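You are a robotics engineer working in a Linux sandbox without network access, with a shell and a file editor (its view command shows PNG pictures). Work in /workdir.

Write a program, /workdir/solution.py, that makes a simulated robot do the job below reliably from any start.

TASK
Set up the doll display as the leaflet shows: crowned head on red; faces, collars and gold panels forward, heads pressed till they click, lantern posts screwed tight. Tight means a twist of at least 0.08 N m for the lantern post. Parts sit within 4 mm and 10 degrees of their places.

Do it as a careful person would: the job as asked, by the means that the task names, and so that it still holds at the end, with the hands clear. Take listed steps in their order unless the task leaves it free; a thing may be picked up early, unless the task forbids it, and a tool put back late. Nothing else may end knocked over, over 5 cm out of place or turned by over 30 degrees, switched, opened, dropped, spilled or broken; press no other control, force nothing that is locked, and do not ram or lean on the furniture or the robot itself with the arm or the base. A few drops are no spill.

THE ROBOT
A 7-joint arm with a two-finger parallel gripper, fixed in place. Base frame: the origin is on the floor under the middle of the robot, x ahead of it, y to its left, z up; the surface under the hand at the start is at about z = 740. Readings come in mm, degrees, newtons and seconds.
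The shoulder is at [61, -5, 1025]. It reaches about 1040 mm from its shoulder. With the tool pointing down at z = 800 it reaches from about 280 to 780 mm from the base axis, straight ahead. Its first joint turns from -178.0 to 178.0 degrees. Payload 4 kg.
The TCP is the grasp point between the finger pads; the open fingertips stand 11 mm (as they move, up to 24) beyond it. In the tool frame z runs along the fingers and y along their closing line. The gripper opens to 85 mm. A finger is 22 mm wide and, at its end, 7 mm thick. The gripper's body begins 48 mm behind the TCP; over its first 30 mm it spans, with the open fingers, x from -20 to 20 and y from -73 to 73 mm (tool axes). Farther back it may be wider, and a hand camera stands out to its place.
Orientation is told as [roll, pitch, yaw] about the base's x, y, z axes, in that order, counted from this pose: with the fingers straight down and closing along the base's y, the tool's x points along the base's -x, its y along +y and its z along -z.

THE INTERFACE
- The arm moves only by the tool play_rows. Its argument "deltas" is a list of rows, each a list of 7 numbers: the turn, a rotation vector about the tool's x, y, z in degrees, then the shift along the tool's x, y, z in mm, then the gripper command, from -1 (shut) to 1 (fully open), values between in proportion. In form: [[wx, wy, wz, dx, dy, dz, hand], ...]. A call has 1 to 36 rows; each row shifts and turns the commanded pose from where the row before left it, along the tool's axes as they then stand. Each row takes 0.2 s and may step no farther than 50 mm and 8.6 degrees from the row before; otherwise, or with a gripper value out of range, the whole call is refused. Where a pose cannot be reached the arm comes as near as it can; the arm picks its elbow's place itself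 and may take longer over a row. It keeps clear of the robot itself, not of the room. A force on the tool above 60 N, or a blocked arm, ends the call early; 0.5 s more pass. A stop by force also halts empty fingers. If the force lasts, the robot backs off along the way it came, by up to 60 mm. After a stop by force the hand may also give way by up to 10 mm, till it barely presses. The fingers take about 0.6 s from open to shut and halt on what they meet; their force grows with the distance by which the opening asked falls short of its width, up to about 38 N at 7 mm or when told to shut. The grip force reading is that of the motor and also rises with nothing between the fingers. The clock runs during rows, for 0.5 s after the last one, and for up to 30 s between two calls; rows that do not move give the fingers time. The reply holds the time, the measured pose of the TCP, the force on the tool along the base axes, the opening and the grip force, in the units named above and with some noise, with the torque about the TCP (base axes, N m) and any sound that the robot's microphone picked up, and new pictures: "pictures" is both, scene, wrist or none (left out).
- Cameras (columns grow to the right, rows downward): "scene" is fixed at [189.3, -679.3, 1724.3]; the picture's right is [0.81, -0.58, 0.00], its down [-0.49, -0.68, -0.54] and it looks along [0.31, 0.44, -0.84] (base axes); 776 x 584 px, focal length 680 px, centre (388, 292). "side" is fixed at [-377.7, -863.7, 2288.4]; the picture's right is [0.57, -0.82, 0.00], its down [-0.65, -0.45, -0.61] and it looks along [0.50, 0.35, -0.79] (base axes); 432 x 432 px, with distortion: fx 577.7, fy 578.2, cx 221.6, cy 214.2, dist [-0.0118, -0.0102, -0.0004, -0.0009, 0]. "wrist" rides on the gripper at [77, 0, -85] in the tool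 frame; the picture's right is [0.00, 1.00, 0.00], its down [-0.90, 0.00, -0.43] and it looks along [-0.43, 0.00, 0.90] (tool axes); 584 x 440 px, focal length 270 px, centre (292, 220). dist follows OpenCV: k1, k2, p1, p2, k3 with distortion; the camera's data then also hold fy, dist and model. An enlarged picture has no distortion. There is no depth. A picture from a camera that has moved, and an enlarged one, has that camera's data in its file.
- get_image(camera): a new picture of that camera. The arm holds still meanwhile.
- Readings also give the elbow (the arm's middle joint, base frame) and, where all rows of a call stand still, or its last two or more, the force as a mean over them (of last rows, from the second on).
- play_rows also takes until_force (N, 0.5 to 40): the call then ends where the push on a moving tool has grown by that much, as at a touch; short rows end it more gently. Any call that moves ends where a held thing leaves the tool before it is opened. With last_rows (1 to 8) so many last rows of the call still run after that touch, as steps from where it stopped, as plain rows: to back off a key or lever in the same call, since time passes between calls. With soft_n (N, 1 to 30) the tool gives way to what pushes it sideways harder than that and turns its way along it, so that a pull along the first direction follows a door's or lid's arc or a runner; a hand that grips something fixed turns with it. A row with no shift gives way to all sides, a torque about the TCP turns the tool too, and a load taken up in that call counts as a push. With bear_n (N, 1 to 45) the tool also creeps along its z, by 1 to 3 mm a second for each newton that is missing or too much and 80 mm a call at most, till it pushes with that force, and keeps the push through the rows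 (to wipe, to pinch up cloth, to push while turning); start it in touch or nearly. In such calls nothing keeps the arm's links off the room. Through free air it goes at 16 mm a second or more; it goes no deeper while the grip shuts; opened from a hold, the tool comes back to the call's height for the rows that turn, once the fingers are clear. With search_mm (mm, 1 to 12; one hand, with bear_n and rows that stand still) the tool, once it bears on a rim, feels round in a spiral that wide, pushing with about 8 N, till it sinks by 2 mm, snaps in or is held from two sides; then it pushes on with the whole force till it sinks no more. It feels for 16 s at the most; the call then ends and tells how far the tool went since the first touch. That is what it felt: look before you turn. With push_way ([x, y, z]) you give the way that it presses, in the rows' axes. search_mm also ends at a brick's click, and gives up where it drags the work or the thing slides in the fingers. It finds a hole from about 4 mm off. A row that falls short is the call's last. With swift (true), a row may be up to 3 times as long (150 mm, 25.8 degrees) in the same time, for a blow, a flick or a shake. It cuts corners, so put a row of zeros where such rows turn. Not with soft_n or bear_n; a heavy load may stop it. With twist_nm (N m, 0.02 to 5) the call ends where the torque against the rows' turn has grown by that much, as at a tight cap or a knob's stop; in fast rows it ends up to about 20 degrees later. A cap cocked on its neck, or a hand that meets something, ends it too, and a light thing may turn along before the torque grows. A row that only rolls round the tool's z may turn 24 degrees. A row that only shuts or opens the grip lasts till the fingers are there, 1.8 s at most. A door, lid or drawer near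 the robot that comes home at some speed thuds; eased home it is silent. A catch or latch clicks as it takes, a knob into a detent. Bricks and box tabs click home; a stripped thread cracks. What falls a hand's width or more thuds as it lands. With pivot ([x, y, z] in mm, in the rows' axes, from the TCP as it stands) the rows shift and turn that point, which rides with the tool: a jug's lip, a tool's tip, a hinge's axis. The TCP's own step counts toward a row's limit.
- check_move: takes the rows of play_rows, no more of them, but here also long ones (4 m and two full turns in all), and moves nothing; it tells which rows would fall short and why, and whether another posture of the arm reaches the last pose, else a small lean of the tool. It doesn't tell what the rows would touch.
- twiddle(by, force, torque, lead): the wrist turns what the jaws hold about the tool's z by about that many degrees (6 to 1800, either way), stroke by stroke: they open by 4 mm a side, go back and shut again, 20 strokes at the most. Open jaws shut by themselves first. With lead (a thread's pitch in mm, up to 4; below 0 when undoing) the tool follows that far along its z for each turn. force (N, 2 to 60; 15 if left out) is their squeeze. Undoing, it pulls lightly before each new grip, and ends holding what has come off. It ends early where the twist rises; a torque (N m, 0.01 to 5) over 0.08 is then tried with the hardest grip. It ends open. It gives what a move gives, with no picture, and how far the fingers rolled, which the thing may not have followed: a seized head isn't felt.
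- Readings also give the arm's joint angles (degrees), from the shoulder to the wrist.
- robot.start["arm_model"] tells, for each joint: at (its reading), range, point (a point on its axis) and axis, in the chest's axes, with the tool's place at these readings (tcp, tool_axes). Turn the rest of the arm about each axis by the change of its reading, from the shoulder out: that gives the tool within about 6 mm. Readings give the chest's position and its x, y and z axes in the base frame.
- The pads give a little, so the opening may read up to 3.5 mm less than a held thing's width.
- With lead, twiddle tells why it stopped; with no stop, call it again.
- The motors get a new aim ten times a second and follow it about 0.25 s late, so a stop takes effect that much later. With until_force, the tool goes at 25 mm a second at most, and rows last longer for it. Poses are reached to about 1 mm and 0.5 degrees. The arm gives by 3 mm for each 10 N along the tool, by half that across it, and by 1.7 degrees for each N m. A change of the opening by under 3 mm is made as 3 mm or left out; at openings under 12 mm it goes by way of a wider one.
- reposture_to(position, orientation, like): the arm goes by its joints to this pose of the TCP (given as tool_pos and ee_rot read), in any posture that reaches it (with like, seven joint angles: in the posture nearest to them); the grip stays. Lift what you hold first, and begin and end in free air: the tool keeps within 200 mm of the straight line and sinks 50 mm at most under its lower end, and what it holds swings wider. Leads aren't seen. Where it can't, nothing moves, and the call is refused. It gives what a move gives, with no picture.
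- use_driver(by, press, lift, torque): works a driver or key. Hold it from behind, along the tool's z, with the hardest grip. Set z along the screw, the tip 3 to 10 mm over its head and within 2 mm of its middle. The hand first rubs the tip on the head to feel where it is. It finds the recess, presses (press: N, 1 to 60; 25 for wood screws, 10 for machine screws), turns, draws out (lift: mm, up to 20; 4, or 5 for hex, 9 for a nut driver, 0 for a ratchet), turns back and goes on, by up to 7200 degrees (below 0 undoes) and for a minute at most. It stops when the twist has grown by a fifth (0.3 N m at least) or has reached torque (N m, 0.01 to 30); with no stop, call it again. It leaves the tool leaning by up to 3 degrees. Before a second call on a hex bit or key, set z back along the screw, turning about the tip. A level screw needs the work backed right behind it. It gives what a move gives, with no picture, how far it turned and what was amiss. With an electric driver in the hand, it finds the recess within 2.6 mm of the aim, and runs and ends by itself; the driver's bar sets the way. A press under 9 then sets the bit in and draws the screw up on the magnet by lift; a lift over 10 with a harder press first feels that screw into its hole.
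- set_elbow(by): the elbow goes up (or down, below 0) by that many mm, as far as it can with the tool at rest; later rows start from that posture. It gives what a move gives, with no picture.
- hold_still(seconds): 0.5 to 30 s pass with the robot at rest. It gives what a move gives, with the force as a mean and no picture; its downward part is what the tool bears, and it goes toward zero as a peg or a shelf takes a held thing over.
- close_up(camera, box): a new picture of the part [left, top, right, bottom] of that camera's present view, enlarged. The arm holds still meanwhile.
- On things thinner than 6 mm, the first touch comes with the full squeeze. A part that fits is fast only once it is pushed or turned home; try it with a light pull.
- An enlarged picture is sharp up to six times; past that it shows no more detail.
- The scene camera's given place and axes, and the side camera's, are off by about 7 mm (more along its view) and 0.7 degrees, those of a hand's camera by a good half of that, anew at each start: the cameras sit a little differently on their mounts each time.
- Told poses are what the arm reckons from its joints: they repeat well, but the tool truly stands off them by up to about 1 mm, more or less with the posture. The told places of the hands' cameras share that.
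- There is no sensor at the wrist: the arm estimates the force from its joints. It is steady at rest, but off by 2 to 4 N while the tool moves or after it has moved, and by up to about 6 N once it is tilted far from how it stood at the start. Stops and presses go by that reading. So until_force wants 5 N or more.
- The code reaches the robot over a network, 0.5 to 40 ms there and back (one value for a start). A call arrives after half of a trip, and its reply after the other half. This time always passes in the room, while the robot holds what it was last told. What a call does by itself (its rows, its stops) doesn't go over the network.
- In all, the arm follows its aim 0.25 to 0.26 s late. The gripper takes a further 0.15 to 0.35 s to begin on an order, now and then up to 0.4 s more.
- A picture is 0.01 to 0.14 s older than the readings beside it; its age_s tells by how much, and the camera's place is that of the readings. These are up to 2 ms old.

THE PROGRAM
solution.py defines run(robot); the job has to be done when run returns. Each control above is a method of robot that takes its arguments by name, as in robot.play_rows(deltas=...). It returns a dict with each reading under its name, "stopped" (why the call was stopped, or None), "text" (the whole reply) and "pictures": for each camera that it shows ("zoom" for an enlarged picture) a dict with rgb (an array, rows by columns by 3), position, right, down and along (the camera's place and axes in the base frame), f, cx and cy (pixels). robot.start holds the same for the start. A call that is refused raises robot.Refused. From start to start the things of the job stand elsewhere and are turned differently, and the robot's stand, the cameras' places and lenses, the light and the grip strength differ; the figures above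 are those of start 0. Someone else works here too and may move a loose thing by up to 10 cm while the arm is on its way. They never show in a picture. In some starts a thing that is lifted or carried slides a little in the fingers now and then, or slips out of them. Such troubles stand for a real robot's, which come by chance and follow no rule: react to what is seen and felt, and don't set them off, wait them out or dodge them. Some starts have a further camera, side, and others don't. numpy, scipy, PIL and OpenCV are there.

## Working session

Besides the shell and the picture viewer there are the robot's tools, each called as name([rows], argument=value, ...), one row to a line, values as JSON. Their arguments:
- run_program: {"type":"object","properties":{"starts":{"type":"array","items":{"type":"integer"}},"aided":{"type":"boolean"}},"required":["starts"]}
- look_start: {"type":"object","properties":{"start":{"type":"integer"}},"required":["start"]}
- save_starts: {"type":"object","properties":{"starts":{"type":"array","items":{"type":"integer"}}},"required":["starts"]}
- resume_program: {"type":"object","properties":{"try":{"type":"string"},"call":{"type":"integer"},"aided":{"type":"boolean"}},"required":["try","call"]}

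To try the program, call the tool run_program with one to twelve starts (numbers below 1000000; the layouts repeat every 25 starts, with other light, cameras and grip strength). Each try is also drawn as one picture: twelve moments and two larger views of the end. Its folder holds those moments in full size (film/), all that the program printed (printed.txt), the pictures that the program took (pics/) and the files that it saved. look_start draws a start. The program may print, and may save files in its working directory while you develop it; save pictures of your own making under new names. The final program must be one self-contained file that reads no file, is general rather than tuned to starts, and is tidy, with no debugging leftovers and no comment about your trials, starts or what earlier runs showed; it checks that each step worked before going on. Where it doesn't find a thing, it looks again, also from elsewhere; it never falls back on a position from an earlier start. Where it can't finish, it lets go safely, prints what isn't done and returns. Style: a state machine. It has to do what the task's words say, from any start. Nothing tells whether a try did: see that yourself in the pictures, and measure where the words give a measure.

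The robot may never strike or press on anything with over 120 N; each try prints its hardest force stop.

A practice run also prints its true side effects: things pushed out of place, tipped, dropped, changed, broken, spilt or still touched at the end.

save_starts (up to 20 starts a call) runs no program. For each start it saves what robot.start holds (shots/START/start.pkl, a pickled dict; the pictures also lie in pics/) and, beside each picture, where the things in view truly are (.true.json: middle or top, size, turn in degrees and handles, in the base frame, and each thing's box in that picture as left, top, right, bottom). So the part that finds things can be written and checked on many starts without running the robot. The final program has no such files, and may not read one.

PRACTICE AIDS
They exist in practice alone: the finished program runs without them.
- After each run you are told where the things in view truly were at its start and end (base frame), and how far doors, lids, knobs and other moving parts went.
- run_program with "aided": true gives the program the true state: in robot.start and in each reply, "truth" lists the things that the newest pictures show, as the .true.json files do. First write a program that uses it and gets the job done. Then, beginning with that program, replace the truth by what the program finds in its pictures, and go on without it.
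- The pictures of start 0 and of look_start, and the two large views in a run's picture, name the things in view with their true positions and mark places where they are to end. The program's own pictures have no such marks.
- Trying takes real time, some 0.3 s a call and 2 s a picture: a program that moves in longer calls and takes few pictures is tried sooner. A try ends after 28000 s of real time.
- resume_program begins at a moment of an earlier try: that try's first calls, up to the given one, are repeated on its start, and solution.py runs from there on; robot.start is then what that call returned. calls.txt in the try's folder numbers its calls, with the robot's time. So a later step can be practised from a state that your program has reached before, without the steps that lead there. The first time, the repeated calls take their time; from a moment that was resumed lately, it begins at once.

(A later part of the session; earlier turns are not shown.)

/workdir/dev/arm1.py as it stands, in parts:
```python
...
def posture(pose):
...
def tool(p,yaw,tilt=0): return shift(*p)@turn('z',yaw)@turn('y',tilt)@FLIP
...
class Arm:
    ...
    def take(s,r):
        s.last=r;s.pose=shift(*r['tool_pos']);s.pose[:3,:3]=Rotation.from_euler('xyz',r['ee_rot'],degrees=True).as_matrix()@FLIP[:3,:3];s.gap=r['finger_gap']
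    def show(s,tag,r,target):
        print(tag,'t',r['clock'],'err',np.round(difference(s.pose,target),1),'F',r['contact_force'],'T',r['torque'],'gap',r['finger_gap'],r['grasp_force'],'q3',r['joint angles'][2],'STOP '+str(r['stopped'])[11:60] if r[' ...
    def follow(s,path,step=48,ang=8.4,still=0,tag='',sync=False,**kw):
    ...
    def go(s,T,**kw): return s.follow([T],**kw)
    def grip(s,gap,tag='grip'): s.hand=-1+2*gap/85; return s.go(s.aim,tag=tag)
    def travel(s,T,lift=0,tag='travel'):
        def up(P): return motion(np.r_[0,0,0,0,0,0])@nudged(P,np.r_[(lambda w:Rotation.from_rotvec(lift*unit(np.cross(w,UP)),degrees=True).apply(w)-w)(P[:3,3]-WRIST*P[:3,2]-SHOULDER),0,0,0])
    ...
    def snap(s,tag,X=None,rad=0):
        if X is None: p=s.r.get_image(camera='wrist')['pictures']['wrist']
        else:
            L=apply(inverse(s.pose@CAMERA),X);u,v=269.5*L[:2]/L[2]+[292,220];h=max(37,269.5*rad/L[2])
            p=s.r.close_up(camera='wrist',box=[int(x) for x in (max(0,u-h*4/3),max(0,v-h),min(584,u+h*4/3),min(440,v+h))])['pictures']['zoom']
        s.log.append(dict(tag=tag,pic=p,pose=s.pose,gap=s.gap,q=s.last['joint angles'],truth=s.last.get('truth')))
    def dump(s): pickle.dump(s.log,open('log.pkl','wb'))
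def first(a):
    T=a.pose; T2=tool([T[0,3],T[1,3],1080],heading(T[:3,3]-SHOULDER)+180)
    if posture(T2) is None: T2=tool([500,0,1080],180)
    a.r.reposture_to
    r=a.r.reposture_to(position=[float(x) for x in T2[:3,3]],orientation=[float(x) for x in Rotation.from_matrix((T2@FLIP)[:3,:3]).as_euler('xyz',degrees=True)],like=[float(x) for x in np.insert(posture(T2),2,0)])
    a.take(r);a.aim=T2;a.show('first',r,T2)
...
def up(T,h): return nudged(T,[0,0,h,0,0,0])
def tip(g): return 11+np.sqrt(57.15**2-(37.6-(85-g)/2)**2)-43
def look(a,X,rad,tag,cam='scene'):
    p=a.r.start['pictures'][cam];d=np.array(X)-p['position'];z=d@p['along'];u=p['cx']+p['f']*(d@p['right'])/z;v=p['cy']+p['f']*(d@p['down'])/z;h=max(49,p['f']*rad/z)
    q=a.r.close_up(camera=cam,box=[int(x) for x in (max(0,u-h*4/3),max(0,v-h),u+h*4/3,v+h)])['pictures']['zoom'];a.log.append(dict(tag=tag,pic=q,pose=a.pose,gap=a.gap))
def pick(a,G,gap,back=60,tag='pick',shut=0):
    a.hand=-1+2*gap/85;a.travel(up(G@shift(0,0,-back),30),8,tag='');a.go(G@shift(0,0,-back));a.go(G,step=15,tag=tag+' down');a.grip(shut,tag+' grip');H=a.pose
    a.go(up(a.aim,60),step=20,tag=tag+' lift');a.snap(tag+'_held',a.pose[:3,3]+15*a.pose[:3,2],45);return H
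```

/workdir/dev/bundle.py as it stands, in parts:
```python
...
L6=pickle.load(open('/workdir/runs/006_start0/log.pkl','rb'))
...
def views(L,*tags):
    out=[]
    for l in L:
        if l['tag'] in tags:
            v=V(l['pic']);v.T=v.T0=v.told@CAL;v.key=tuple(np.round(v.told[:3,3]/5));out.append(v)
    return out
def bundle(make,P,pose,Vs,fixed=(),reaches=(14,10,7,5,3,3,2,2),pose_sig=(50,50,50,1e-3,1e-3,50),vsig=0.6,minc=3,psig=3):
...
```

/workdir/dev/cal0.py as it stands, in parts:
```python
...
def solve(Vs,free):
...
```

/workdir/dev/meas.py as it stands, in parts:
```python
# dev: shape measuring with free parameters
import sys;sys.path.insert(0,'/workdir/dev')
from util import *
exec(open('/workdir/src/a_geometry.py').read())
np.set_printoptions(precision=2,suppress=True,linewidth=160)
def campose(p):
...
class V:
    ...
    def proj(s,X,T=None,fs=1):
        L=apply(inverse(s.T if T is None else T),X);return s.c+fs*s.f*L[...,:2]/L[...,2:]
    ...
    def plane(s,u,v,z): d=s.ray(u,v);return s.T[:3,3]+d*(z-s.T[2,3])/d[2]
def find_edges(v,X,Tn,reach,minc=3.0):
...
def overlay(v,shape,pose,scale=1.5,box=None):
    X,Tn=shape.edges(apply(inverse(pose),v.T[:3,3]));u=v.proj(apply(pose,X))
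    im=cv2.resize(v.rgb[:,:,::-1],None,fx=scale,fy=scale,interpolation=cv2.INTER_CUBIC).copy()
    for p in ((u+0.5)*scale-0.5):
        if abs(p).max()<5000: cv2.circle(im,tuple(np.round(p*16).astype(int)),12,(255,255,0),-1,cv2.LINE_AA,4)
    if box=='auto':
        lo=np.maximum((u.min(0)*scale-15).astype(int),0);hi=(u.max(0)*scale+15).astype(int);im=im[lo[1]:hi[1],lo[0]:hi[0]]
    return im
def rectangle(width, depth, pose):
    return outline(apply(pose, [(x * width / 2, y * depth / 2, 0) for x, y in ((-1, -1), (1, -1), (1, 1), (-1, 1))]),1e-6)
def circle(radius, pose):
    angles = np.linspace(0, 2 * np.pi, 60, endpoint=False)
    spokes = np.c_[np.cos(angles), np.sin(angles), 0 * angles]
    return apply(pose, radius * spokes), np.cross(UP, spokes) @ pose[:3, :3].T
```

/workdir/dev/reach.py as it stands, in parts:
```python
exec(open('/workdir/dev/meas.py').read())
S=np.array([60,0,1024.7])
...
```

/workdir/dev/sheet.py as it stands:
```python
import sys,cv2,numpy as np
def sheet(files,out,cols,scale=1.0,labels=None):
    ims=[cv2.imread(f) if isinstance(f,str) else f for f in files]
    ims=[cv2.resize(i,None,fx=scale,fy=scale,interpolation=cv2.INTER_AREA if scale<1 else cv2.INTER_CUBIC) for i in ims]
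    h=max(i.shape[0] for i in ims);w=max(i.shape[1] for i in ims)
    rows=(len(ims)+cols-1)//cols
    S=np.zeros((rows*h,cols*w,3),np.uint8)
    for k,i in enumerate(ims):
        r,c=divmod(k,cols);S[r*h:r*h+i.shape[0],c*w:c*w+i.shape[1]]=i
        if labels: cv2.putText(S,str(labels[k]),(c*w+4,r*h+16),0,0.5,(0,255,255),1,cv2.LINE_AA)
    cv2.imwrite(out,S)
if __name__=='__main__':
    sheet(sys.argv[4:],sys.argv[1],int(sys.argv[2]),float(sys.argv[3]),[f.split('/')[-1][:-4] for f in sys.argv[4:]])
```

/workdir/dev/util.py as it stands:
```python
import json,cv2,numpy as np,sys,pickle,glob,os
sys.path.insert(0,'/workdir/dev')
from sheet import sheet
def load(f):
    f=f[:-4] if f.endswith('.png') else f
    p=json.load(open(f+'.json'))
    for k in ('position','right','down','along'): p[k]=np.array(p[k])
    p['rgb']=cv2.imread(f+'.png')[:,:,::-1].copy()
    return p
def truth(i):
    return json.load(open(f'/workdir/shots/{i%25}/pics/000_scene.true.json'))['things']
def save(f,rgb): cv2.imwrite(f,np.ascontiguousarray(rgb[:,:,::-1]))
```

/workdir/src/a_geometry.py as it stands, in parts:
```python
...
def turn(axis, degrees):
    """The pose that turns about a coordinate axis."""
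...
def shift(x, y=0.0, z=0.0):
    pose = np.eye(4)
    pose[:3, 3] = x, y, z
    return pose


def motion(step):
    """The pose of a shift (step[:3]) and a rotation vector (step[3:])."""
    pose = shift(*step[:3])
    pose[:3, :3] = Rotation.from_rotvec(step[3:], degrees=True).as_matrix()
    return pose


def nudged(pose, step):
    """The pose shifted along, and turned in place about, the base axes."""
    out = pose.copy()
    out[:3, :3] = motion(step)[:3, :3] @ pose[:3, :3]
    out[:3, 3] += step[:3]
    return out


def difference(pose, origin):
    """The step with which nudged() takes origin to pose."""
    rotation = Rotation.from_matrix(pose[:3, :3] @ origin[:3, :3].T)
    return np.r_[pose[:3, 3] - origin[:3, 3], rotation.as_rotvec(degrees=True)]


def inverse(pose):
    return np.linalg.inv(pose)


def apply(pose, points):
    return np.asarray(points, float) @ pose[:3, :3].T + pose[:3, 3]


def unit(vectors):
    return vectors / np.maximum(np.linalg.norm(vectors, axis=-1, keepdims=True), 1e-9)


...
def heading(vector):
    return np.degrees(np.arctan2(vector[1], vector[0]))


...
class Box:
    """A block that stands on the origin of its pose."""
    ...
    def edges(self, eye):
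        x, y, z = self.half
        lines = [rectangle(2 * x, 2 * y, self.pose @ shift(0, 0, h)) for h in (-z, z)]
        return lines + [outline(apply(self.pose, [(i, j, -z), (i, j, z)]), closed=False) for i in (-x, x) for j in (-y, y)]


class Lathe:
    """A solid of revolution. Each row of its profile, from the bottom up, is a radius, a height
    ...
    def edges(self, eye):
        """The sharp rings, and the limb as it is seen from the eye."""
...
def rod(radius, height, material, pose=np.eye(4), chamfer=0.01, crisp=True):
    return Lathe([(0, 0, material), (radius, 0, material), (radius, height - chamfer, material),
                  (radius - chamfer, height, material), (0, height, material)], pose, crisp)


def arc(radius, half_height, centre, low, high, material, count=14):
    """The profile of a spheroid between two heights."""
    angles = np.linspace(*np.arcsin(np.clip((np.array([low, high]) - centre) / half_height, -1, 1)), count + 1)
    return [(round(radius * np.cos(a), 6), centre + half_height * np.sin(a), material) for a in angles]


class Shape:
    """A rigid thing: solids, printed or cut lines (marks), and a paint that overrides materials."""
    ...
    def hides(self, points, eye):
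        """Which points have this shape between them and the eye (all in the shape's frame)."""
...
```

View /workdir/tmp/a.png

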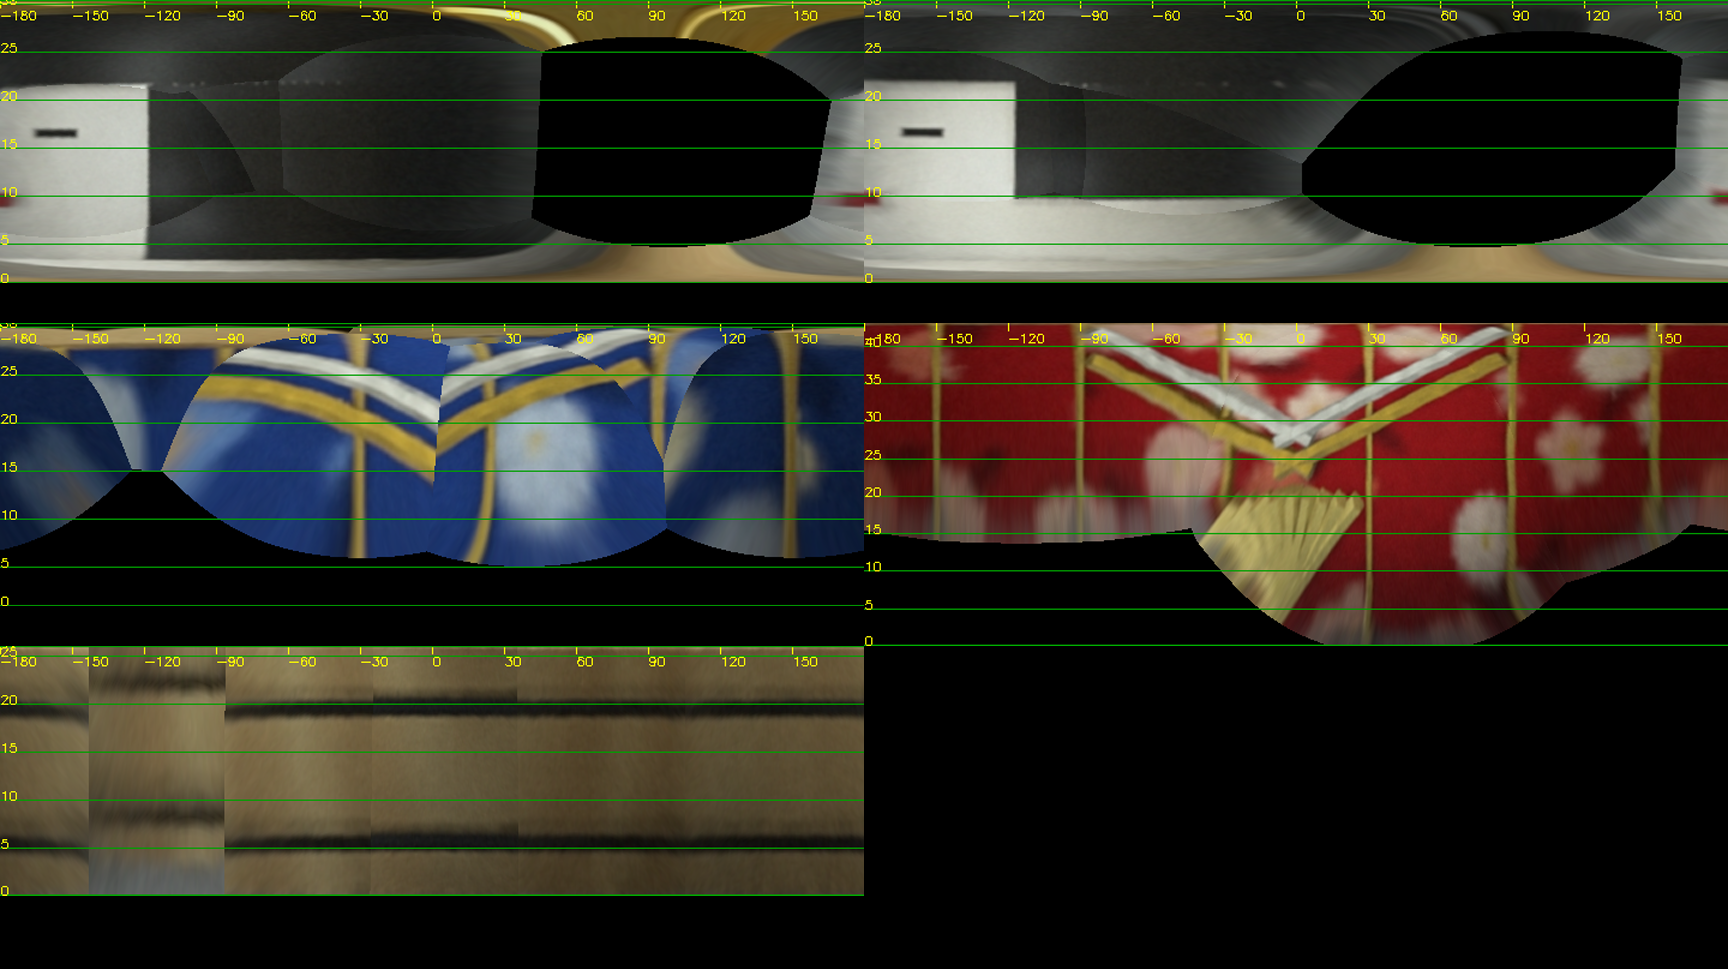

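```bash
cd /workdir; cat > src/b_parts.py <<'EOF'


# ---------------------------------------------------------------------------- the kit
# A part's origin is the middle of the face that it is seated on; z is up and -y is its front.

def bearing(x, y):
    """The angle round a part, counted from its front."""
    return np.degrees(np.arctan2(x, -y))


def curve(points):
    points = np.asarray(points, float)
    return points, unit(np.gradient(points, axis=0))


def around(radius, angle, z):
    """The points at these radii, bearings and heights."""
    radius, angle, z = np.broadcast_arrays(radius, np.radians(angle), z)
    return np.c_[radius * np.sin(angle), -radius * np.cos(angle), z]


def bore(radius, chamfer, height):
    """The marks of a chamfered round hole through a part."""
    return [circle(r, shift(0, 0, z)) for r, z in ((radius + chamfer, 0), (radius + chamfer, height))]


def square_bore(width, height):
    return [rectangle(width, width, shift(0, 0, z)) for z in (0, height)]


def tub_shape():
    def paint(x, y, z, material):
        material[np.hypot(x, y) < 4.2] = "any"

    hoops = [circle(14 + 3 * z / 26, shift(0, 0, z)) for z in (4.7, 6.3, 18.7, 20.3)]
    wall = Lathe([(0, 0, "wood"), (14, 0, "wood"), (17, 26, "wood"), (0, 26, "wood")])
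    return Shape([wall], bore(4.2, 1.05, 26) + hoops, paint)


def post_shape():
    return Shape([Lathe([(0, 0, "black"), (12.35, 0, "black"), (12.35, 7.5, "black"), (9.15, 13.7, "black"),
                         (6.7, 13.7, "black"), (6.7, 58, "gold"), (10.8, 64, "gold"), (2.85, 64, "gold"),
                         (2.85, 82.9, "gold"), (2.05, 83.7, "gold"), (0, 83.7, "gold")])])


def mat_shape():
    def paint(x, y, z, material):
        material[(abs(y) > 23.7) | (np.maximum(abs(x), abs(y)) < 4.5)] = "any"

    return Shape([Box((69.6, 47.6, 13.7), "rush")], square_bore(8.85, 13.7), paint)


def body_shape(cloth):
    def girth(z):
        return 25.9 * np.sqrt(1 - ((z - 14) / 31) ** 2)

    def collar(angle):
        return 27.5 + 14 * abs(angle) / 87

    def paint(x, y, z, material):
        angle = bearing(x, y)
        robe = material == cloth
        material[robe & (abs(angle) < 45) & (z < 22)] = "any"
        material[robe & (abs(angle) < 87) & (abs(z - collar(angle) + 3.7) < 1.2)] = "gold"
        material[robe & (abs(angle) < 87) & (abs(z - collar(angle)) < 1.2)] = "white"
        material[np.maximum(abs(x), abs(y)) < 4.3] = "any"

    heights = np.linspace(16, 41, 22)
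    seams = [curve(around(girth(heights) + 0.3, angle + np.degrees(side / girth(heights)), heights))
             for angle in (-150, -90, 90, 150) for side in (-0.55, 0.55)]
    robe = Lathe([(0, 0, "any")] + arc(25.9, 23, 14, 0, 14, cloth, 5)[:-1] + arc(25.9, 31, 14, 14, 42.9, cloth)[:-1]
                 + [(9.3, 43.2, "wood"), (0, 43.2, "wood")])
    return Shape([robe], square_bore(8.55, 43.2) + seams, paint)


def head_shape(headgear, nape):
    """nape is the height at which the hair ends behind."""
    def girth(z):
        return np.sqrt(14.7 ** 2 - (z - 15.8) ** 2)

    def paint(x, y, z, material):
        material[(material == "black") & (z < np.where(abs(bearing(x, y)) < 62, 21.7, nape))] = "white"

    heights = np.linspace(nape + 1, 21, 14)
    hairline = [curve(around(girth(heights), side, heights)) for side in (-62, 62)]
    hairline += [curve(around(girth(21.7), np.linspace(-58, 58, 24), 21.7))]
    if nape > 4:
        hairline += [curve(around(girth(nape), np.linspace(66, 294, 36), nape))]
    neck = Lathe([(0, -13.5, "wood"), (3.2, -13.5, "wood"), (4, -12.5, "wood"), (4, 0, "white"), (8, 0, "white"),
                  (8, 3.2, "white"), (0, 3.2, "white")])
    return Shape([neck, Lathe(arc(14.7, 14.7, 15.8, 1.1, 30.5, "black", 20))] + headgear, hairline, paint)


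def crown():
    spikes = rod(7.5, 7, "any", shift(0, 0, 35.2), crisp=False)
    return [Lathe([(0, 29, "gold"), (6.2, 29, "gold"), (8.75, 35.2, "gold"), (0, 35.2, "gold")]), spikes]


def cap():
    tail = Box((7, 2.2, 19), "black", shift(0, 5, 33.4))
    return [Lathe([(0, 29, "black"), (7, 29, "black"), (5.3, 36, "black"), (0, 36, "black")]), tail]


def globe_shape():
    def paint(x, y, z, material):
        material[np.hypot(x, y) < 4] = "any"

    paper = Lathe([(0, 0, "white")] + arc(21, 21, 17, 0, 34, "white") + [(0, 34, "white")])
    return Shape([paper], bore(3.35, 1.05, 34), paint)


def tree_shape(leaves):
    return Shape([rod(3.9, 31, "bark"), Lathe(arc(20, 20, 49.5, 29.5, 69.5, leaves, 20))])


def panel_shape():
    def paint(x, y, z, material):
        material[(y < -2.8) & (abs(x) < 37) & (abs(z - 62.2) < 58)] = "gilt"

    return Shape([Box((81.7, 5.8, 124.5), "black")], paint=paint)


STUDS = [shift(x, -8) for x in (-133, 133)]
DOWELS = [shift(x, -60) for x in (-82, 82)]
PEGS = [shift(x, 8) for x in (-42, 42)]
SLOTS = [shift(-87.75, 56.05) @ turn("z", 20), shift(0, 72), shift(87.75, 56.05) @ turn("z", -20)]
BLOCK_HOLES = [shift(x, y, 20) for x in (-30, 30) for y in (-30, 30)]
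RACK_SLOTS = [shift(0, y, 4) for y in (-50, 0, 50)]


def plinth_shape():
    """The origin is the middle of the felt."""
    def paint(x, y, z, material):
        material[(abs(z) < 0.1) & (abs(x) < 154) & (abs(y) < 84)] = "felt"

    solids = [Box((320, 180, 24), "black", shift(0, 0, -24), crisp=False)]
    solids += [rod(3, 11.6, "gold", stud, 0.9) for stud in STUDS] + [rod(4, 9.2, "wood", dowel, 0.7) for dowel in DOWELS]
    solids += [Box((8.4, 8.4, 30), "wood", peg) for peg in PEGS] + [Box((90, 16, 15.3), "black", slot) for slot in SLOTS]
    return Shape(solids, [rectangle(308, 168.2, np.eye(4))], paint)


PLINTH_SHAPE = plinth_shape()
BLOCK_SHAPE = Shape([Box((110, 110, 20), "wood")], [circle(4.45, hole) for hole in BLOCK_HOLES])
RACK_SHAPE = Shape([Box((106.6, 136.3, 26), "wood")])
EOF
cat > dev/fit1.py <<'EOF'
CAL=motion(np.array([-3.42,3.6,-8.6,0.16,-0.32,0]))
import sys;sys.path.insert(0,'/workdir/dev')
_s=open('/workdir/dev/meas.py').read();exec(_s[_s.index('np.set_printoptions'):])
from util import sheet
OVER=[]
def mkview(l):
    v=V(l['pic']);v.T=v.told@CAL;v.tool=l['pose'];v.gap=l['gap'];return v
def fingers(g):
    t=tip(g);return Shape([Box((22,9,60),'black',shift(0,s*(g/2+4.5+0.5),t-60)) for s in(-1,1)]+[Box((36,40,50),'black',shift(0,s*(g/2+20+3),t-37-50)) for s in(-1,1)])
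def refine(shape,pose,views,frame,sig,reaches=(12,8,6,4,3,2,2),others=(),tag=''):
    x=np.zeros(6);sig=np.array(sig,float)+1e-4
    at=lambda x:frame@motion(x)@inverse(frame)@pose
    for reach in reaches:
        H=np.diag(1/sig**2);g=-x/sig**2;P=at(x);rs=[];n=0
        for v in views:
            eye=v.T[:3,3];X,Tn=shape.edges(apply(inverse(P),eye));W=apply(P,X)
            ok,u,nn,b=find_edges(v,W,Tn@P[:3,:3].T,reach,3);ok&=apply(inverse(v.T),W)[:,2]>30
            for s,Q in [(fingers(v.gap),v.tool),*others]: ok&=~s.hides(apply(inverse(Q),W),apply(inverse(Q),eye))
            X,u,nn=X[ok],u[ok],nn[ok];p=v.proj(apply(P,X));r=np.sum((u-p)*nn,1)
            J=np.stack([np.sum((v.proj(apply(at(x+.01*e),X))-p)*nn,1)/.01 for e in np.eye(6)],1)
            w=1/(1+(r/(reach/4))**2)**2/4;H+=J.T@(J*w[:,None]);g+=J.T@(w*r);rs.append(r)
        x+=np.linalg.solve(H,g)
    print('   fit',tag,x.round(2),'sd',np.sqrt(np.diag(np.linalg.inv(H))).round(2),'res',np.median(abs(np.concatenate(rs))).round(2),len(np.concatenate(rs)))
    OVER.append((tag,overlay(views[0],shape,at(x),1.0)))
    return at(x)
def dump_over(): sheet([o[1] for o in OVER],'over.png',4,0.8,[o[0] for o in OVER])
def held(a,shape,rel,c,rad,tag,sig=(3,1,3,2,4,2),zoom=True):
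    P=a.pose@rel;X=apply(P,c);a.snap(tag,X,rad) if zoom else a.snap(tag)
    F=a.pose.copy();F[:3,3]=X
    return inverse(a.pose)@refine(shape,P,[mkview(a.log[-1])],F,sig,tag=tag)
def plinth(a,P,others=(),tag='plinth'):
    a.snap(tag);return refine(PLINTH_SHAPE,P,[mkview(a.log[-1])],P,(5,5,0,0,0,3),reaches=(5,4,3,2,2,1.5),others=others,tag=tag)
def toward(cur,goal,sym):
    "tool-consistent goal: spin goal about z to match cur"
    if sym: return goal
    R=goal[:3,:3].T@cur[:3,:3];return goal@turn('z',np.degrees(np.arctan2(R[1,0]-R[0,1],R[0,0]+R[1,1])))
EOF
cat > dev/e5.py <<'EOF'
def run(robot):
    t0=time.time();a=Arm(robot);first(a);global PL
    try:
        S=post_shape()
        O=np.array([[0,0.9986,0.053,369.05],[0.022,0.053,-0.9984,-406.02],[-1,0,-0.022,753.1],[0,0,0,1]]);O[:3,:3]=Rotation.from_matrix(O[:3,:3]).as_matrix()
        ax=O[:3,2];c=O[:3,3]+40*ax
        G=tool(c,heading(ax),36)@shift(0,0,-19.5)
        H=pick(a,G,45,back=40,tag='post');rel=inverse(H)@O
        a.go(up(a.aim,60))
        rel=held(a,S,rel,[0,0,40],55,'post_held')
        # place: camera underneath, coming from the right-hand side
        best=None
        for yaw in range(0,360,10):
            D=PL@STUDS[1]@turn('z',yaw)@inverse(rel);q=posture(D)
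            if q is not None and 20<q[4]<112 and abs(q[3])<110 and abs(q[5])<150 and D[1,2]>0.5: print(yaw,q.round(),D[:3,2].round(2));best=yaw if best is None or abs(q[5])<b5 else best;b5=abs(posture(PL@STUDS[1]@turn('z',best)@inverse(rel))[5])
        D=PL@STUDS[1]@turn('z',best)@inverse(rel)
        a.travel(up(D,110),8);a.go(up(D,40),tag='hover')
        PL=plinth(a,PL,[(S,a.pose@rel)]);rel=held(a,S,rel,[0,0,40],55,'post_hover');held(a,S,rel,[0,0,40],55,'post_hover wide',zoom=False)
        D=PL@STUDS[1]@turn('z',best)@inverse(rel)
        a.go(up(D,16),sync=True,tag='above');r=a.go(up(D,-3),step=2,until_force=7,tag='ins');print('     vs D',difference(a.pose,D).round(1))
        look(a,apply(PL@STUDS[1],[0,0,40]),70,'scene post in')
        held(a,S,rel,[0,0,40],55,'post_in')
        a.grip(30);a.go(a.aim@shift(0,0,-50),tag='back');look(a,apply(PL@STUDS[1],[0,0,40]),70,'scene post free')
        a.snap('free',apply(PL@STUDS[1],[0,0,40]),60);P=PL@STUDS[1];P=refine(S,P@shift(0,0,5),[mkview(a.log[-1])],P,(.5,.5,5,3,3,0),tag='free')
        a.go(up(a.aim,80));a.hand=-1+2*35/85
        G=tool(apply(P,[0,0,64+24-8]),170);a.travel(up(G,70),5);a.go(G,step=10,until_force=8,tag='top')
        print('real',time.time()-t0)
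    finally: a.dump();dump_over()
EOF
cat src/a_geometry.py src/b_parts.py dev/arm1.py dev/fit1.py dev/e5.py > solution.py
```

```text
(no output)
```

run_program(starts=[0])

```text
start 0: the program crashed; ended at 8 s after 1 calls; force stops 0; side effects: none; picture: runs/009_start0/film.png
truly, at the start (base frame, mm): doll plinth middle [561.0, -25.0, 768.0], turned -93.0 degrees; screen panel middle [524.0, 215.0, 806.0], turned -91.0 degrees; screen panel middle [574.0, 214.0, 806.0], turned -91.0 degrees; screen panel middle [624.0, 214.0, 806.0], turned -91.0 degrees; rush mat middle [399.0, -148.0, 747.0], turned -124.0 degrees; blue doll body middle [461.0, 368.0, 761.0], turned -108.0 degrees; tree tub middle [470.0, -246.0, 753.0], turned -126.0 degrees; green toy tree middle [641.0, -446.0, 775.0], turned 40.0 degrees; lantern globe middle [743.0, -135.0, 757.0], turned 59.0 degrees; rush mat middle [373.0, 174.0, 747.0], turned -149.0 degrees; red doll body middle [612.0, 368.0, 761.0], turned -112.0 degrees; tree tub middle [379.0, -289.0, 753.0], turned -85.0 degrees; pink toy tree middle [413.0, -52.0, 775.0], turned 61.0 degrees; lantern globe middle [341.0, -32.0, 757.0], turned -2.0 degrees; capped doll head middle [447.0, -441.0, 754.0], turned 18.0 degrees; lantern post middle [642.0, -355.0, 752.0], turned 171.0 degrees
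truly, at the end (base frame, mm): doll plinth middle [561.0, -25.0, 768.0], turned -93.0 degrees; screen panel middle [524.0, 215.0, 806.0], turned -91.0 degrees; screen panel middle [574.0, 214.0, 806.0], turned -91.0 degrees; screen panel middle [624.0, 214.0, 806.0], turned -91.0 degrees; rush mat middle [399.0, -148.0, 747.0], turned -124.0 degrees; blue doll body middle [461.0, 368.0, 761.0], turned -108.0 degrees; tree tub middle [470.0, -246.0, 753.0], turned -126.0 degrees; green toy tree middle [641.0, -446.0, 775.0], turned 40.0 degrees; lantern globe middle [743.0, -135.0, 757.0], turned 59.0 degrees; rush mat middle [373.0, 174.0, 747.0], turned -149.0 degrees; red doll body middle [612.0, 368.0, 761.0], turned -112.0 degrees; tree tub middle [379.0, -289.0, 753.0], turned -85.0 degrees; pink toy tree middle [413.0, -52.0, 775.0], turned 61.0 degrees; lantern globe middle [341.0, -32.0, 757.0], turned -2.0 degrees; capped doll head middle [447.0, -441.0, 754.0], turned 18.0 degrees; lantern post middle [642.0, -355.0, 752.0], turned 171.0 degrees
first t 8.1 err [-0.6 -0.3  0.3 -0.2  0.1 -0.3] F [-1.3, 0.5, 0.6] T [-0.01, -0.26, -0.13] gap 85.2 0.1 q3 2.0  []
Traceback (most recent call last):
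  File "solution.py", line 520, in run
    H=pick(a,G,45,back=40,tag='post');rel=inverse(H)@O
  File "solution.py", line 475, in pick
    a.hand=-1+2*gap/85;a.travel(up(G@shift(0,0,-back),30),8,tag='');a.go(G@shift(0,0,-back));a.go(G,step=15,tag=tag+' down');a.grip(shut,tag+' grip');H=a.pose
                       ~~~~~~~~^^^^^^^^^^^^^^^^^^^^^^^^^^^^^^^^^^^^
  File "solution.py", line 449, in travel
    fine=[tool_pose(a+(b-a)*t) for t in np.linspace(0,1,200)]
                       ~^~
TypeError: unsupported operand type(s) for -: 'NoneType' and 'float'

During handling of the above exception, another exception occurred:

Traceback (most recent call last):
  File "solution.py", line 540, in run
    finally: a.dump();dump_over()
                      ~~~~~~~~~^^
  File "solution.py", line 502, in dump_over
    def dump_over(): sheet([o[1] for o in OVER],'over.png',4,0.8,[o[0] for o in OVER])
                     ~~~~~^^^^^^^^^^^^^^^^^^^^^^^^^^^^^^^^^^^^^^^^^^^^^^^^^^^^^^^^^^^^
  File "/workdir/dev/sheet.py", line 5, in sheet
    h=max(i.shape[0] for i in ims);w=max(i.shape[1] for i in ims)
ValueError: max() iterable argument is empty
```

```bash
cd /workdir; python3 - <<'EOF'
s=open('/workdir/dev/arm1.py').read()
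s=s.replace("a.travel(up(G@shift(0,0,-back),30),8,tag='');a.go(G@shift(0,0,-back));","a.travel(up(G,back),12,tag='');")
open('/workdir/dev/arm1.py','w').write(s)
EOF
cat > dev/fake.py <<'EOF'
# kinematic stand-in for dry runs of experiments
import sys,runpy,pickle,numpy as np,os
from scipy.spatial.transform import Rotation as Ro
os.makedirs('/workdir/tmp/fake',exist_ok=True);os.chdir('/workdir/tmp/fake')
M=runpy.run_path('/workdir/solution.py');g=M['run'].__globals__
class R:
    def __init__(s):
        s.start=pickle.load(open('/workdir/shots/0/start.pkl','rb'));s.gap=85;s.put(s.start['tool_pos'],s.start['ee_rot'])
    def put(s,p,e): s.T=g['shift'](*p);s.T[:3,:3]=Ro.from_euler('xyz',e,degrees=True).as_matrix()@g['FLIP'][:3,:3]
    def rep(s):
        q=g['posture'](s.T)
        if q is None: print('UNREACHABLE',s.T[:3,3]);q=np.zeros(6)
        return {'clock':0,'tool_pos':list(s.T[:3,3]),'ee_rot':list(Ro.from_matrix((s.T@g['FLIP'])[:3,:3]).as_euler('xyz',degrees=True)),'contact_force':0,'torque':0,'finger_gap':s.gap,'grasp_force':0,'joint angles':list(np.insert(q,2,0)),'stopped':None,'text':''}
    def play_rows(s,deltas,**k):
        for d in deltas: s.T=s.T@g['motion'](np.r_[d[3:6],d[:3]]);s.gap=max(10,(d[6]+1)*42.5);s.rep()
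        return s.rep()
    def reposture_to(s,position,orientation,like=None): s.put(position,orientation);return s.rep()
    def twiddle(s,**k): return s.rep()
    def hold_still(s,**k): return s.rep()
    def get_image(s,camera): return {'pictures':{camera:s.start['pictures'][camera]}}
    def close_up(s,camera,box): return {'pictures':{'zoom':s.start['pictures'][camera]}}
g['refine']=lambda shape,pose,*a,**k:pose;g['dump_over']=lambda:0;g['Arm'].show=lambda *a:0
M['run'](R())
EOF
cat src/a_geometry.py src/b_parts.py dev/arm1.py dev/fit1.py dev/e5.py > solution.py; python3 dev/fake.py
```

```text
140 [-50.  53. 104. -69.  61. -27.] [ 0.57  0.6  -0.57]
150 [-49.  56.  94. -59.  68. -32.] [ 0.45  0.68 -0.57]
160 [-47.  59.  84. -51.  75. -35.] [ 0.33  0.75 -0.57]
170 [-45.  63.  73. -45.  84. -37.] [ 0.19  0.8  -0.57]
180 [-42.  67.  62. -40.  92. -37.] [ 0.05  0.82 -0.57]
190 [-40.  72.  50. -36. 102. -37.] [-0.09  0.82 -0.57]
200 [-37.  77.  37. -32. 112. -36.] [-0.23  0.79 -0.57]
     vs D [ 0.  0. -3.  0. -0.  0.]
real 0.0786433219909668
```

run_program(starts=[0])

```text
start 0: the program ran to its end; ended at 37 s after 24 calls; force stops 0; side effects: none; picture: runs/010_start0/film.png
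truly, at the start (base frame, mm): doll plinth middle [561.0, -25.0, 768.0], turned -93.0 degrees; screen panel middle [524.0, 215.0, 806.0], turned -91.0 degrees; screen panel middle [574.0, 214.0, 806.0], turned -91.0 degrees; screen panel middle [624.0, 214.0, 806.0], turned -91.0 degrees; rush mat middle [399.0, -148.0, 747.0], turned -124.0 degrees; blue doll body middle [461.0, 368.0, 761.0], turned -108.0 degrees; tree tub middle [470.0, -246.0, 753.0], turned -126.0 degrees; green toy tree middle [641.0, -446.0, 775.0], turned 40.0 degrees; lantern globe middle [743.0, -135.0, 757.0], turned 59.0 degrees; rush mat middle [373.0, 174.0, 747.0], turned -149.0 degrees; red doll body middle [612.0, 368.0, 761.0], turned -112.0 degrees; tree tub middle [379.0, -289.0, 753.0], turned -85.0 degrees; pink toy tree middle [413.0, -52.0, 775.0], turned 61.0 degrees; lantern globe middle [341.0, -32.0, 757.0], turned -2.0 degrees; capped doll head middle [447.0, -441.0, 754.0], turned 18.0 degrees; lantern post middle [642.0, -355.0, 752.0], turned 171.0 degrees
truly, at the end (base frame, mm): doll plinth middle [561.0, -25.0, 768.0], turned -93.0 degrees; screen panel middle [524.0, 215.0, 806.0], turned -91.0 degrees; screen panel middle [574.0, 214.0, 806.0], turned -91.0 degrees; screen panel middle [624.0, 214.0, 806.0], turned -91.0 degrees; rush mat middle [399.0, -148.0, 747.0], turned -124.0 degrees; blue doll body middle [461.0, 368.0, 761.0], turned -108.0 degrees; tree tub middle [470.0, -246.0, 753.0], turned -126.0 degrees; green toy tree middle [641.0, -446.0, 775.0], turned 40.0 degrees; lantern globe middle [743.0, -135.0, 757.0], turned 59.0 degrees; rush mat middle [373.0, 174.0, 747.0], turned -149.0 degrees; red doll body middle [612.0, 368.0, 761.0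], turned -112.0 degrees; tree tub middle [379.0, -289.0, 753.0], turned -85.0 degrees; pink toy tree middle [413.0, -52.0, 775.0], turned 61.0 degrees; lantern globe middle [341.0, -32.0, 757.0], turned -2.0 degrees; capped doll head middle [447.0, -441.0, 754.0], turned 18.0 degrees; lantern post middle [642.0, -355.0, 752.0], turned 171.0 degrees
tered in scalar divide
  ret = ret.dtype.type(ret / rcount)
   fit post_held [0. 0. 0. 0. 0. 0.] sd [3. 1. 3. 2. 4. 2.] res nan 0
140 [-74.  64.  95. -54.  71. -33.] [ 0.63  0.6  -0.5 ]
150 [-69.  68.  79. -47.  81. -41.] [ 0.51  0.7  -0.5 ]
160 [-65.  75.  60. -43.  92. -47.] [ 0.39  0.78 -0.5 ]
170 [-60.  84.  36. -41. 106. -54.] [ 0.24  0.83 -0.5 ]
travel t 16.9 err [   6.5 -114.5  136.1   39.   101.7  -99.2] F [-1.3, -3.0, -0.8] T [0.35, -0.17, -0.25] gap 0.0 30.4 q3 -19.0  [('out of reach, approached as far as the arm can', 'row 1 (row 1: joint 6 at its end (1 is at the shoulder); short by 27.0 mm and 0.0 degrees)')]
hover t 18.0 err [  3.5 -44.7 206.5  39.  101.5 -99.5] F [0.1, -2.0, 0.9] T [0.0, -0.16, -0.05] gap 0.0 30.2 q3 -20.9  []
   fit plinth [ 0.86 -0.05  0.   -0.    0.   -0.11] sd [0.19 0.27 0.   0.   0.   0.18] res 0.27 962
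   fit post_hover [ 0.  0. -0. -0.  0.  0.] sd [3. 1. 3. 2. 4. 2.] res nan 0
   fit post_hover wide [-0.09 -0.03 -0.06  0.03  0.01 -0.05] sd [2.91 0.99 2.96 1.99 4.   1.98] res 1.18 4
above t 22.6 err [  1.  -10.2  51.7   9.   22.8 -22.4] F [-3.1, -1.4, 0.2] T [-0.07, -0.45, -0.13] gap 0.0 30.5 q3 -148.3  [('out of reach, approached as far as the arm can', 'row 15 (row 15: joint 2, 7 at its end (1 is at the shoulder); short by 12.0 mm and 8.0 degrees)')]
ins t 24.3 err [ -1.6  -6.5  64.3   9.2  23.2 -22.8] F [-0.7, -1.8, 1.5] T [-0.21, -0.15, 0.04] gap 0.0 30.3 q3 -144.5  [('out of reach, approached as far as the arm can', 'row 6 (row 6: joint 2, 7 at its end (1 is at the shoulder); short by 3.0 mm and 0.0 degrees)')]
     vs D [ -1.6  -6.5  61.3   9.2  23.2 -22.8]
   fit post_in [0. 0. 0. 0. 0. 0.] sd [3. 1. 3. 2. 4. 2.] res nan 0
grip t 25.5 err [ -2.1  -6.   64.2   8.7  23.5 -22.9] F [-1.4, -0.6, 0.5] T [-0.13, -0.32, -0.18] gap 30.0 0.0 q3 -144.3  [('mean force', [-1.37, -0.88, 0.69])]
back t 26.4 err [ -0.2   1.3  72.7   8.7  23.4 -23. ] F [-1.9, -0.6, 1.3] T [-0.13, -0.19, -0.16] gap 30.0 0.1 q3 -147.6  []
   fit free [ 0.01 -0.01  0.06 -0.01  0.42  0.  ] sd [0.39 0.45 0.41 1.6  1.05 0.  ] res 0.86 78
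travel t 33.7 err [ -10.5 -112.2   24.9   35.1    1.6   40.5] F [-0.6, -1.8, 0.5] T [0.11, -0.19, -0.06] gap 34.8 0.1 q3 -21.4  [('out of reach, approached as far as the arm can', 'row 24 (row 24: joint 6 at its end (1 is at the shoulder); short by 3.0 mm and 2.0 degrees)')]
top t 37.0 err [-26.4 -75.7  37.7  35.2   1.6  40.5] F [-1.1, -2.4, 1.2] T [0.04, -0.26, -0.16] gap 34.8 0.1 q3 -22.0  []
real 42.40473031997681
```

```bash
cd /workdir; head -8 runs/010_start0/printed.txt | cut -c1-330; head -12 runs/010_start0/calls.txt | cut -c1-300
```

```text
first t 8.1 err [-0.6 -0.3  0.3 -0.2  0.1 -0.3] F [-1.3, 0.5, 0.6] T [-0.01, -0.26, -0.13] gap 85.2 0.1 q3 2.0  []
post down t 13.0 err [ 18.1  50.4 183.4  -5.7   9.8 -10.8] F [-1.4, -1.3, 1.5] T [-0.08, -0.27, -0.09] gap 45.2 0.1 q3 -15.5  []
post grip t 14.3 err [ 18.1  50.3 184.3  -5.7   9.8 -10.8] F [-1.6, -1.5, 1.4] T [-0.13, -0.36, -0.2] gap 0.0 30.6 q3 -15.5  [('mean force', [-1.6, -1.41, 1.48])]
post lift t 15.4 err [ 26.   54.  169.   -6.1   9.3 -10.9] F [-2.0, -2.3, -0.3] T [0.16, -0.36, -0.22] gap 0.0 30.3 q3 -15.9  [('out of reach, approached as far as the arm can', 'row 3 (row 3: joint 6 at its end (1 is at the shoulder); short by 15.0 mm and 1.0 degrees)')]
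numpy/_core/fromnumeric.py:3860: RuntimeWarning: Mean of empty slice.
  return _methods._mean(a, axis=axis, dtype=dtype,
numpy/_core/_methods.py:144: RuntimeWarning: invalid value encountered in scalar divide
  ret = ret.dtype.type(ret / rcount)
1 8.1 s reposture_to
2 11.9 s play_rows
3 13.0 s play_rows
4 14.3 s play_rows
5 15.4 s play_rows
6 15.5 s close_up
7 16.2 s play_rows
8 16.2 s close_up
9 16.9 s play_rows
10 18.0 s play_rows
11 18.0 s get_image
12 18.2 s close_up
```

```bash
cd /workdir; cat > src/d_arm.py <<'EOF'


# ---------------------------------------------------------------------------- the arm
# A posture holds the joints 1, 2, 4, 5, 6 and 7, with the elbow in the arm's upright plane.

SHOULDER = np.array([60.0, 0.0, 1024.7])
UPPER_ARM, FOREARM, WRIST = 420.8, 314.3, 309.5
LIMITS = np.array([[-110, 0, 20, -125, 14, -160], [130, 110, 138, 125, 108, 160]], float)
FULL_GAP = 85.0
FLIP = turn("y", 180)
CAMERA = shift(77, 0, -85) @ turn("y", -25.52) @ turn("z", 90)


class Trouble(Exception):
    """A step did not go as it should."""


def tool_at(point, yaw, pitch=0.0):
    """The tool's pose; with a positive pitch the fingers swing toward the camera's side."""
    return shift(*point) @ turn("z", yaw) @ turn("y", pitch) @ FLIP


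def raised(pose, height):
    return shift(0, 0, height) @ pose


def posture(pose):
    """The posture that gives this pose of the tool, or comes nearest to it."""
    wrist = pose[:3, 3] - WRIST * pose[:3, 2] - SHOULDER
    span = np.clip(np.linalg.norm(wrist), UPPER_ARM - FOREARM + 1, UPPER_ARM + FOREARM - 1e-3)
    swing = heading(wrist)
    elbow = np.degrees(np.arccos((span ** 2 - UPPER_ARM ** 2 - FOREARM ** 2) / (2 * UPPER_ARM * FOREARM)))
    lift = np.degrees(np.arctan2(np.hypot(*wrist[:2]), wrist[2])
                      - np.arccos((UPPER_ARM ** 2 + span ** 2 - FOREARM ** 2) / (2 * UPPER_ARM * span)))
    hand = turn("y", -lift - elbow) @ turn("z", -swing) @ pose
    return np.array([swing, lift, elbow, -heading(hand[:2, 2]), np.degrees(np.arccos(np.clip(hand[2, 2], -1, 1))),
                     -heading([hand[2, 0], -hand[2, 1]])])


def tool_pose(q):
    return (shift(*SHOULDER) @ turn("z", q[0]) @ turn("y", q[1]) @ shift(0, 0, UPPER_ARM) @ turn("y", q[2])
            @ shift(0, 0, FOREARM) @ turn("z", -q[3]) @ turn("y", q[4]) @ turn("z", 180 - q[5]) @ shift(0, 0, WRIST))


def strain(pose):
    """How near a pose comes to the joints' limits; infinite beyond them."""
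    share = np.abs(2 * (posture(pose) - LIMITS[0]) / (LIMITS[1] - LIMITS[0]) - 1)
    return np.inf if share.max() > 1 else np.sum(share[2:] ** 4)


def fingertip(gap):
    """How far the fingertips stand beyond the TCP."""
    return np.sqrt(57.15 ** 2 - (37.6 - (FULL_GAP - gap) / 2) ** 2) - 32


def hand_boxes(gap):
    """The hand as boxes (low and high corner) in the tool's frame; all are mirrored in y."""
    y, z = gap / 2, fingertip(gap)
    return np.array([[(-11, y, z - 38), (11, y + 7.5, z)],
                     [(-13, y + 4, z - 38), (13, y + 14, z - 11)],
                     [(-20, y + 2, z - 58), (20, y + 33, z - 37)],
                     [(-22, 0, -105), (22, max(y + 33, 64), z - 52)],
                     [(-64, 0, -140), (46, 44, -78)],
                     [(46, 0, -125), (106, 20, -74)],
                     [(40, 0, -205), (92, 53, -130)],
                     [(-58, 0, -370), (58, 58, -130)]], float)


class Arm:
    """Moves the robot by poses, and keeps its latest readings."""

    def __init__(self, robot):
        self.robot, self.opening = robot, FULL_GAP
        self.read(robot.start)
        self.aim = self.pose

    def read(self, reply):
        self.reply, self.gap, self.joints = reply, reply["finger_gap"], np.array(reply["joint angles"])
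        self.pose = shift(*reply["tool_pos"])
        self.pose[:3, :3] = Rotation.from_euler("xyz", reply["ee_rot"], degrees=True).as_matrix() @ FLIP[:3, :3]

    def follow(self, path, stride=48.0, sweep=8.4, rest=0, **options):
        """Goes straight from pose to pose. False if a force or a twist ended the move early."""
        rows, at, hand = [], self.aim, float(2 * self.opening / FULL_GAP - 1)
        for pose in path:
            step = difference(pose, at)
            count = int(max(np.linalg.norm(step[:3]) / stride, np.linalg.norm(step[3:]) / sweep)) + 1
            for _ in range(count):
                local = step.reshape(2, 3)[::-1] @ at[:3, :3] / count
                rows.append(local.ravel().tolist() + [hand])
                at = nudged(at, step / count)
        rows += [[0.0] * 6 + [hand]] * rest
        for first in range(0, len(rows), 36):
            self.read(self.robot.play_rows(deltas=rows[first:first + 36], **options))
            short = any(key.startswith("out of reach") for key in self.reply)
            if short or self.reply["stopped"]:
                self.aim = self.pose
                if short:
                    raise Trouble("a pose was out of reach")
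                return False
        # The robot does not tell its commanded pose, so the one kept here is drawn toward the readings.
        self.aim = nudged(at, (1.0 if "bear_n" in options else 0.25) * difference(self.pose, at))
        return True

    def go(self, pose, **options):
        return self.follow([pose], **options)

    def set_fingers(self, gap):
        self.opening = min(gap, FULL_GAP)
        self.follow([], rest=1)

    def reposture(self, pose):
        """Goes to a pose by the joints, into its plain posture."""
        orientation = Rotation.from_matrix((pose @ FLIP)[:3, :3]).as_euler("xyz", degrees=True)
        self.read(self.robot.reposture_to(position=pose[:3, 3].tolist(), orientation=orientation.tolist(),
                                          like=np.insert(posture(pose), 2, 0).tolist()))
        self.aim = self.pose
EOF
cat > dev/handov.py <<'EOF'
exec(open('/workdir/dev/bundle.py').read());exec(open('/workdir/src/d_arm.py').read())
q=np.array([10,40,90,30,60,-50.]);print(posture(tool_pose(q)))
ims=[]
import itertools
for l in L6:
    if l['tag'] not in('hand','fingers'): continue
    v=V(l['pic']);T=l['pose'] if 'pose' in l else l['T']
    if l['tag']=='fingers': v.T=v.told@CAL
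    else: v.T=v.told@motion(np.array([0,0,0,0,0,0.]))
    im=v.rgb[:,:,::-1].copy();im=(255*(im/255.)**0.6).astype(np.uint8)
    for k,(lo,hi) in enumerate(hand_boxes(l['gap'])):
        if l['tag']=='fingers' and k>3: continue
        for s in(-1,1):
            C=np.array(list(itertools.product(*zip(lo,hi))))*[1,s,1]
            if l['tag']=='fingers': C[:,2]=np.maximum(C[:,2],-90)
            u=v.proj(apply(T,C))
            for i in range(8):
                for j in range(i):
                    if bin(i^j).count('1')==1: cv2.line(im,tuple((u[i]*8).astype(int)),tuple((u[j]*8).astype(int)),[(0,255,0),(255,255,0),(0,255,255),(255,0,255)][k%4],1,cv2.LINE_AA,3)
    ims.append(im)
sheet(ims,'tmp/a.png',3,0.85)
EOF
python3 -c "
import pickle;print(pickle.load(open('runs/006_start0/log.pkl','rb'))[16].keys())"; python3 dev/handov.py
```

```text
dict_keys(['tag', 'pic', 'p', 'R', 'q', 'gap'])
[ 10.  40.  90.  30.  60. -50.]Traceback (most recent call last):
  File "/workdir/dev/handov.py", line 7, in <module>
    v=V(l['pic']);T=l['pose'] if 'pose' in l else l['T']
                                                  ~^^^^^
KeyError: 'T'
```

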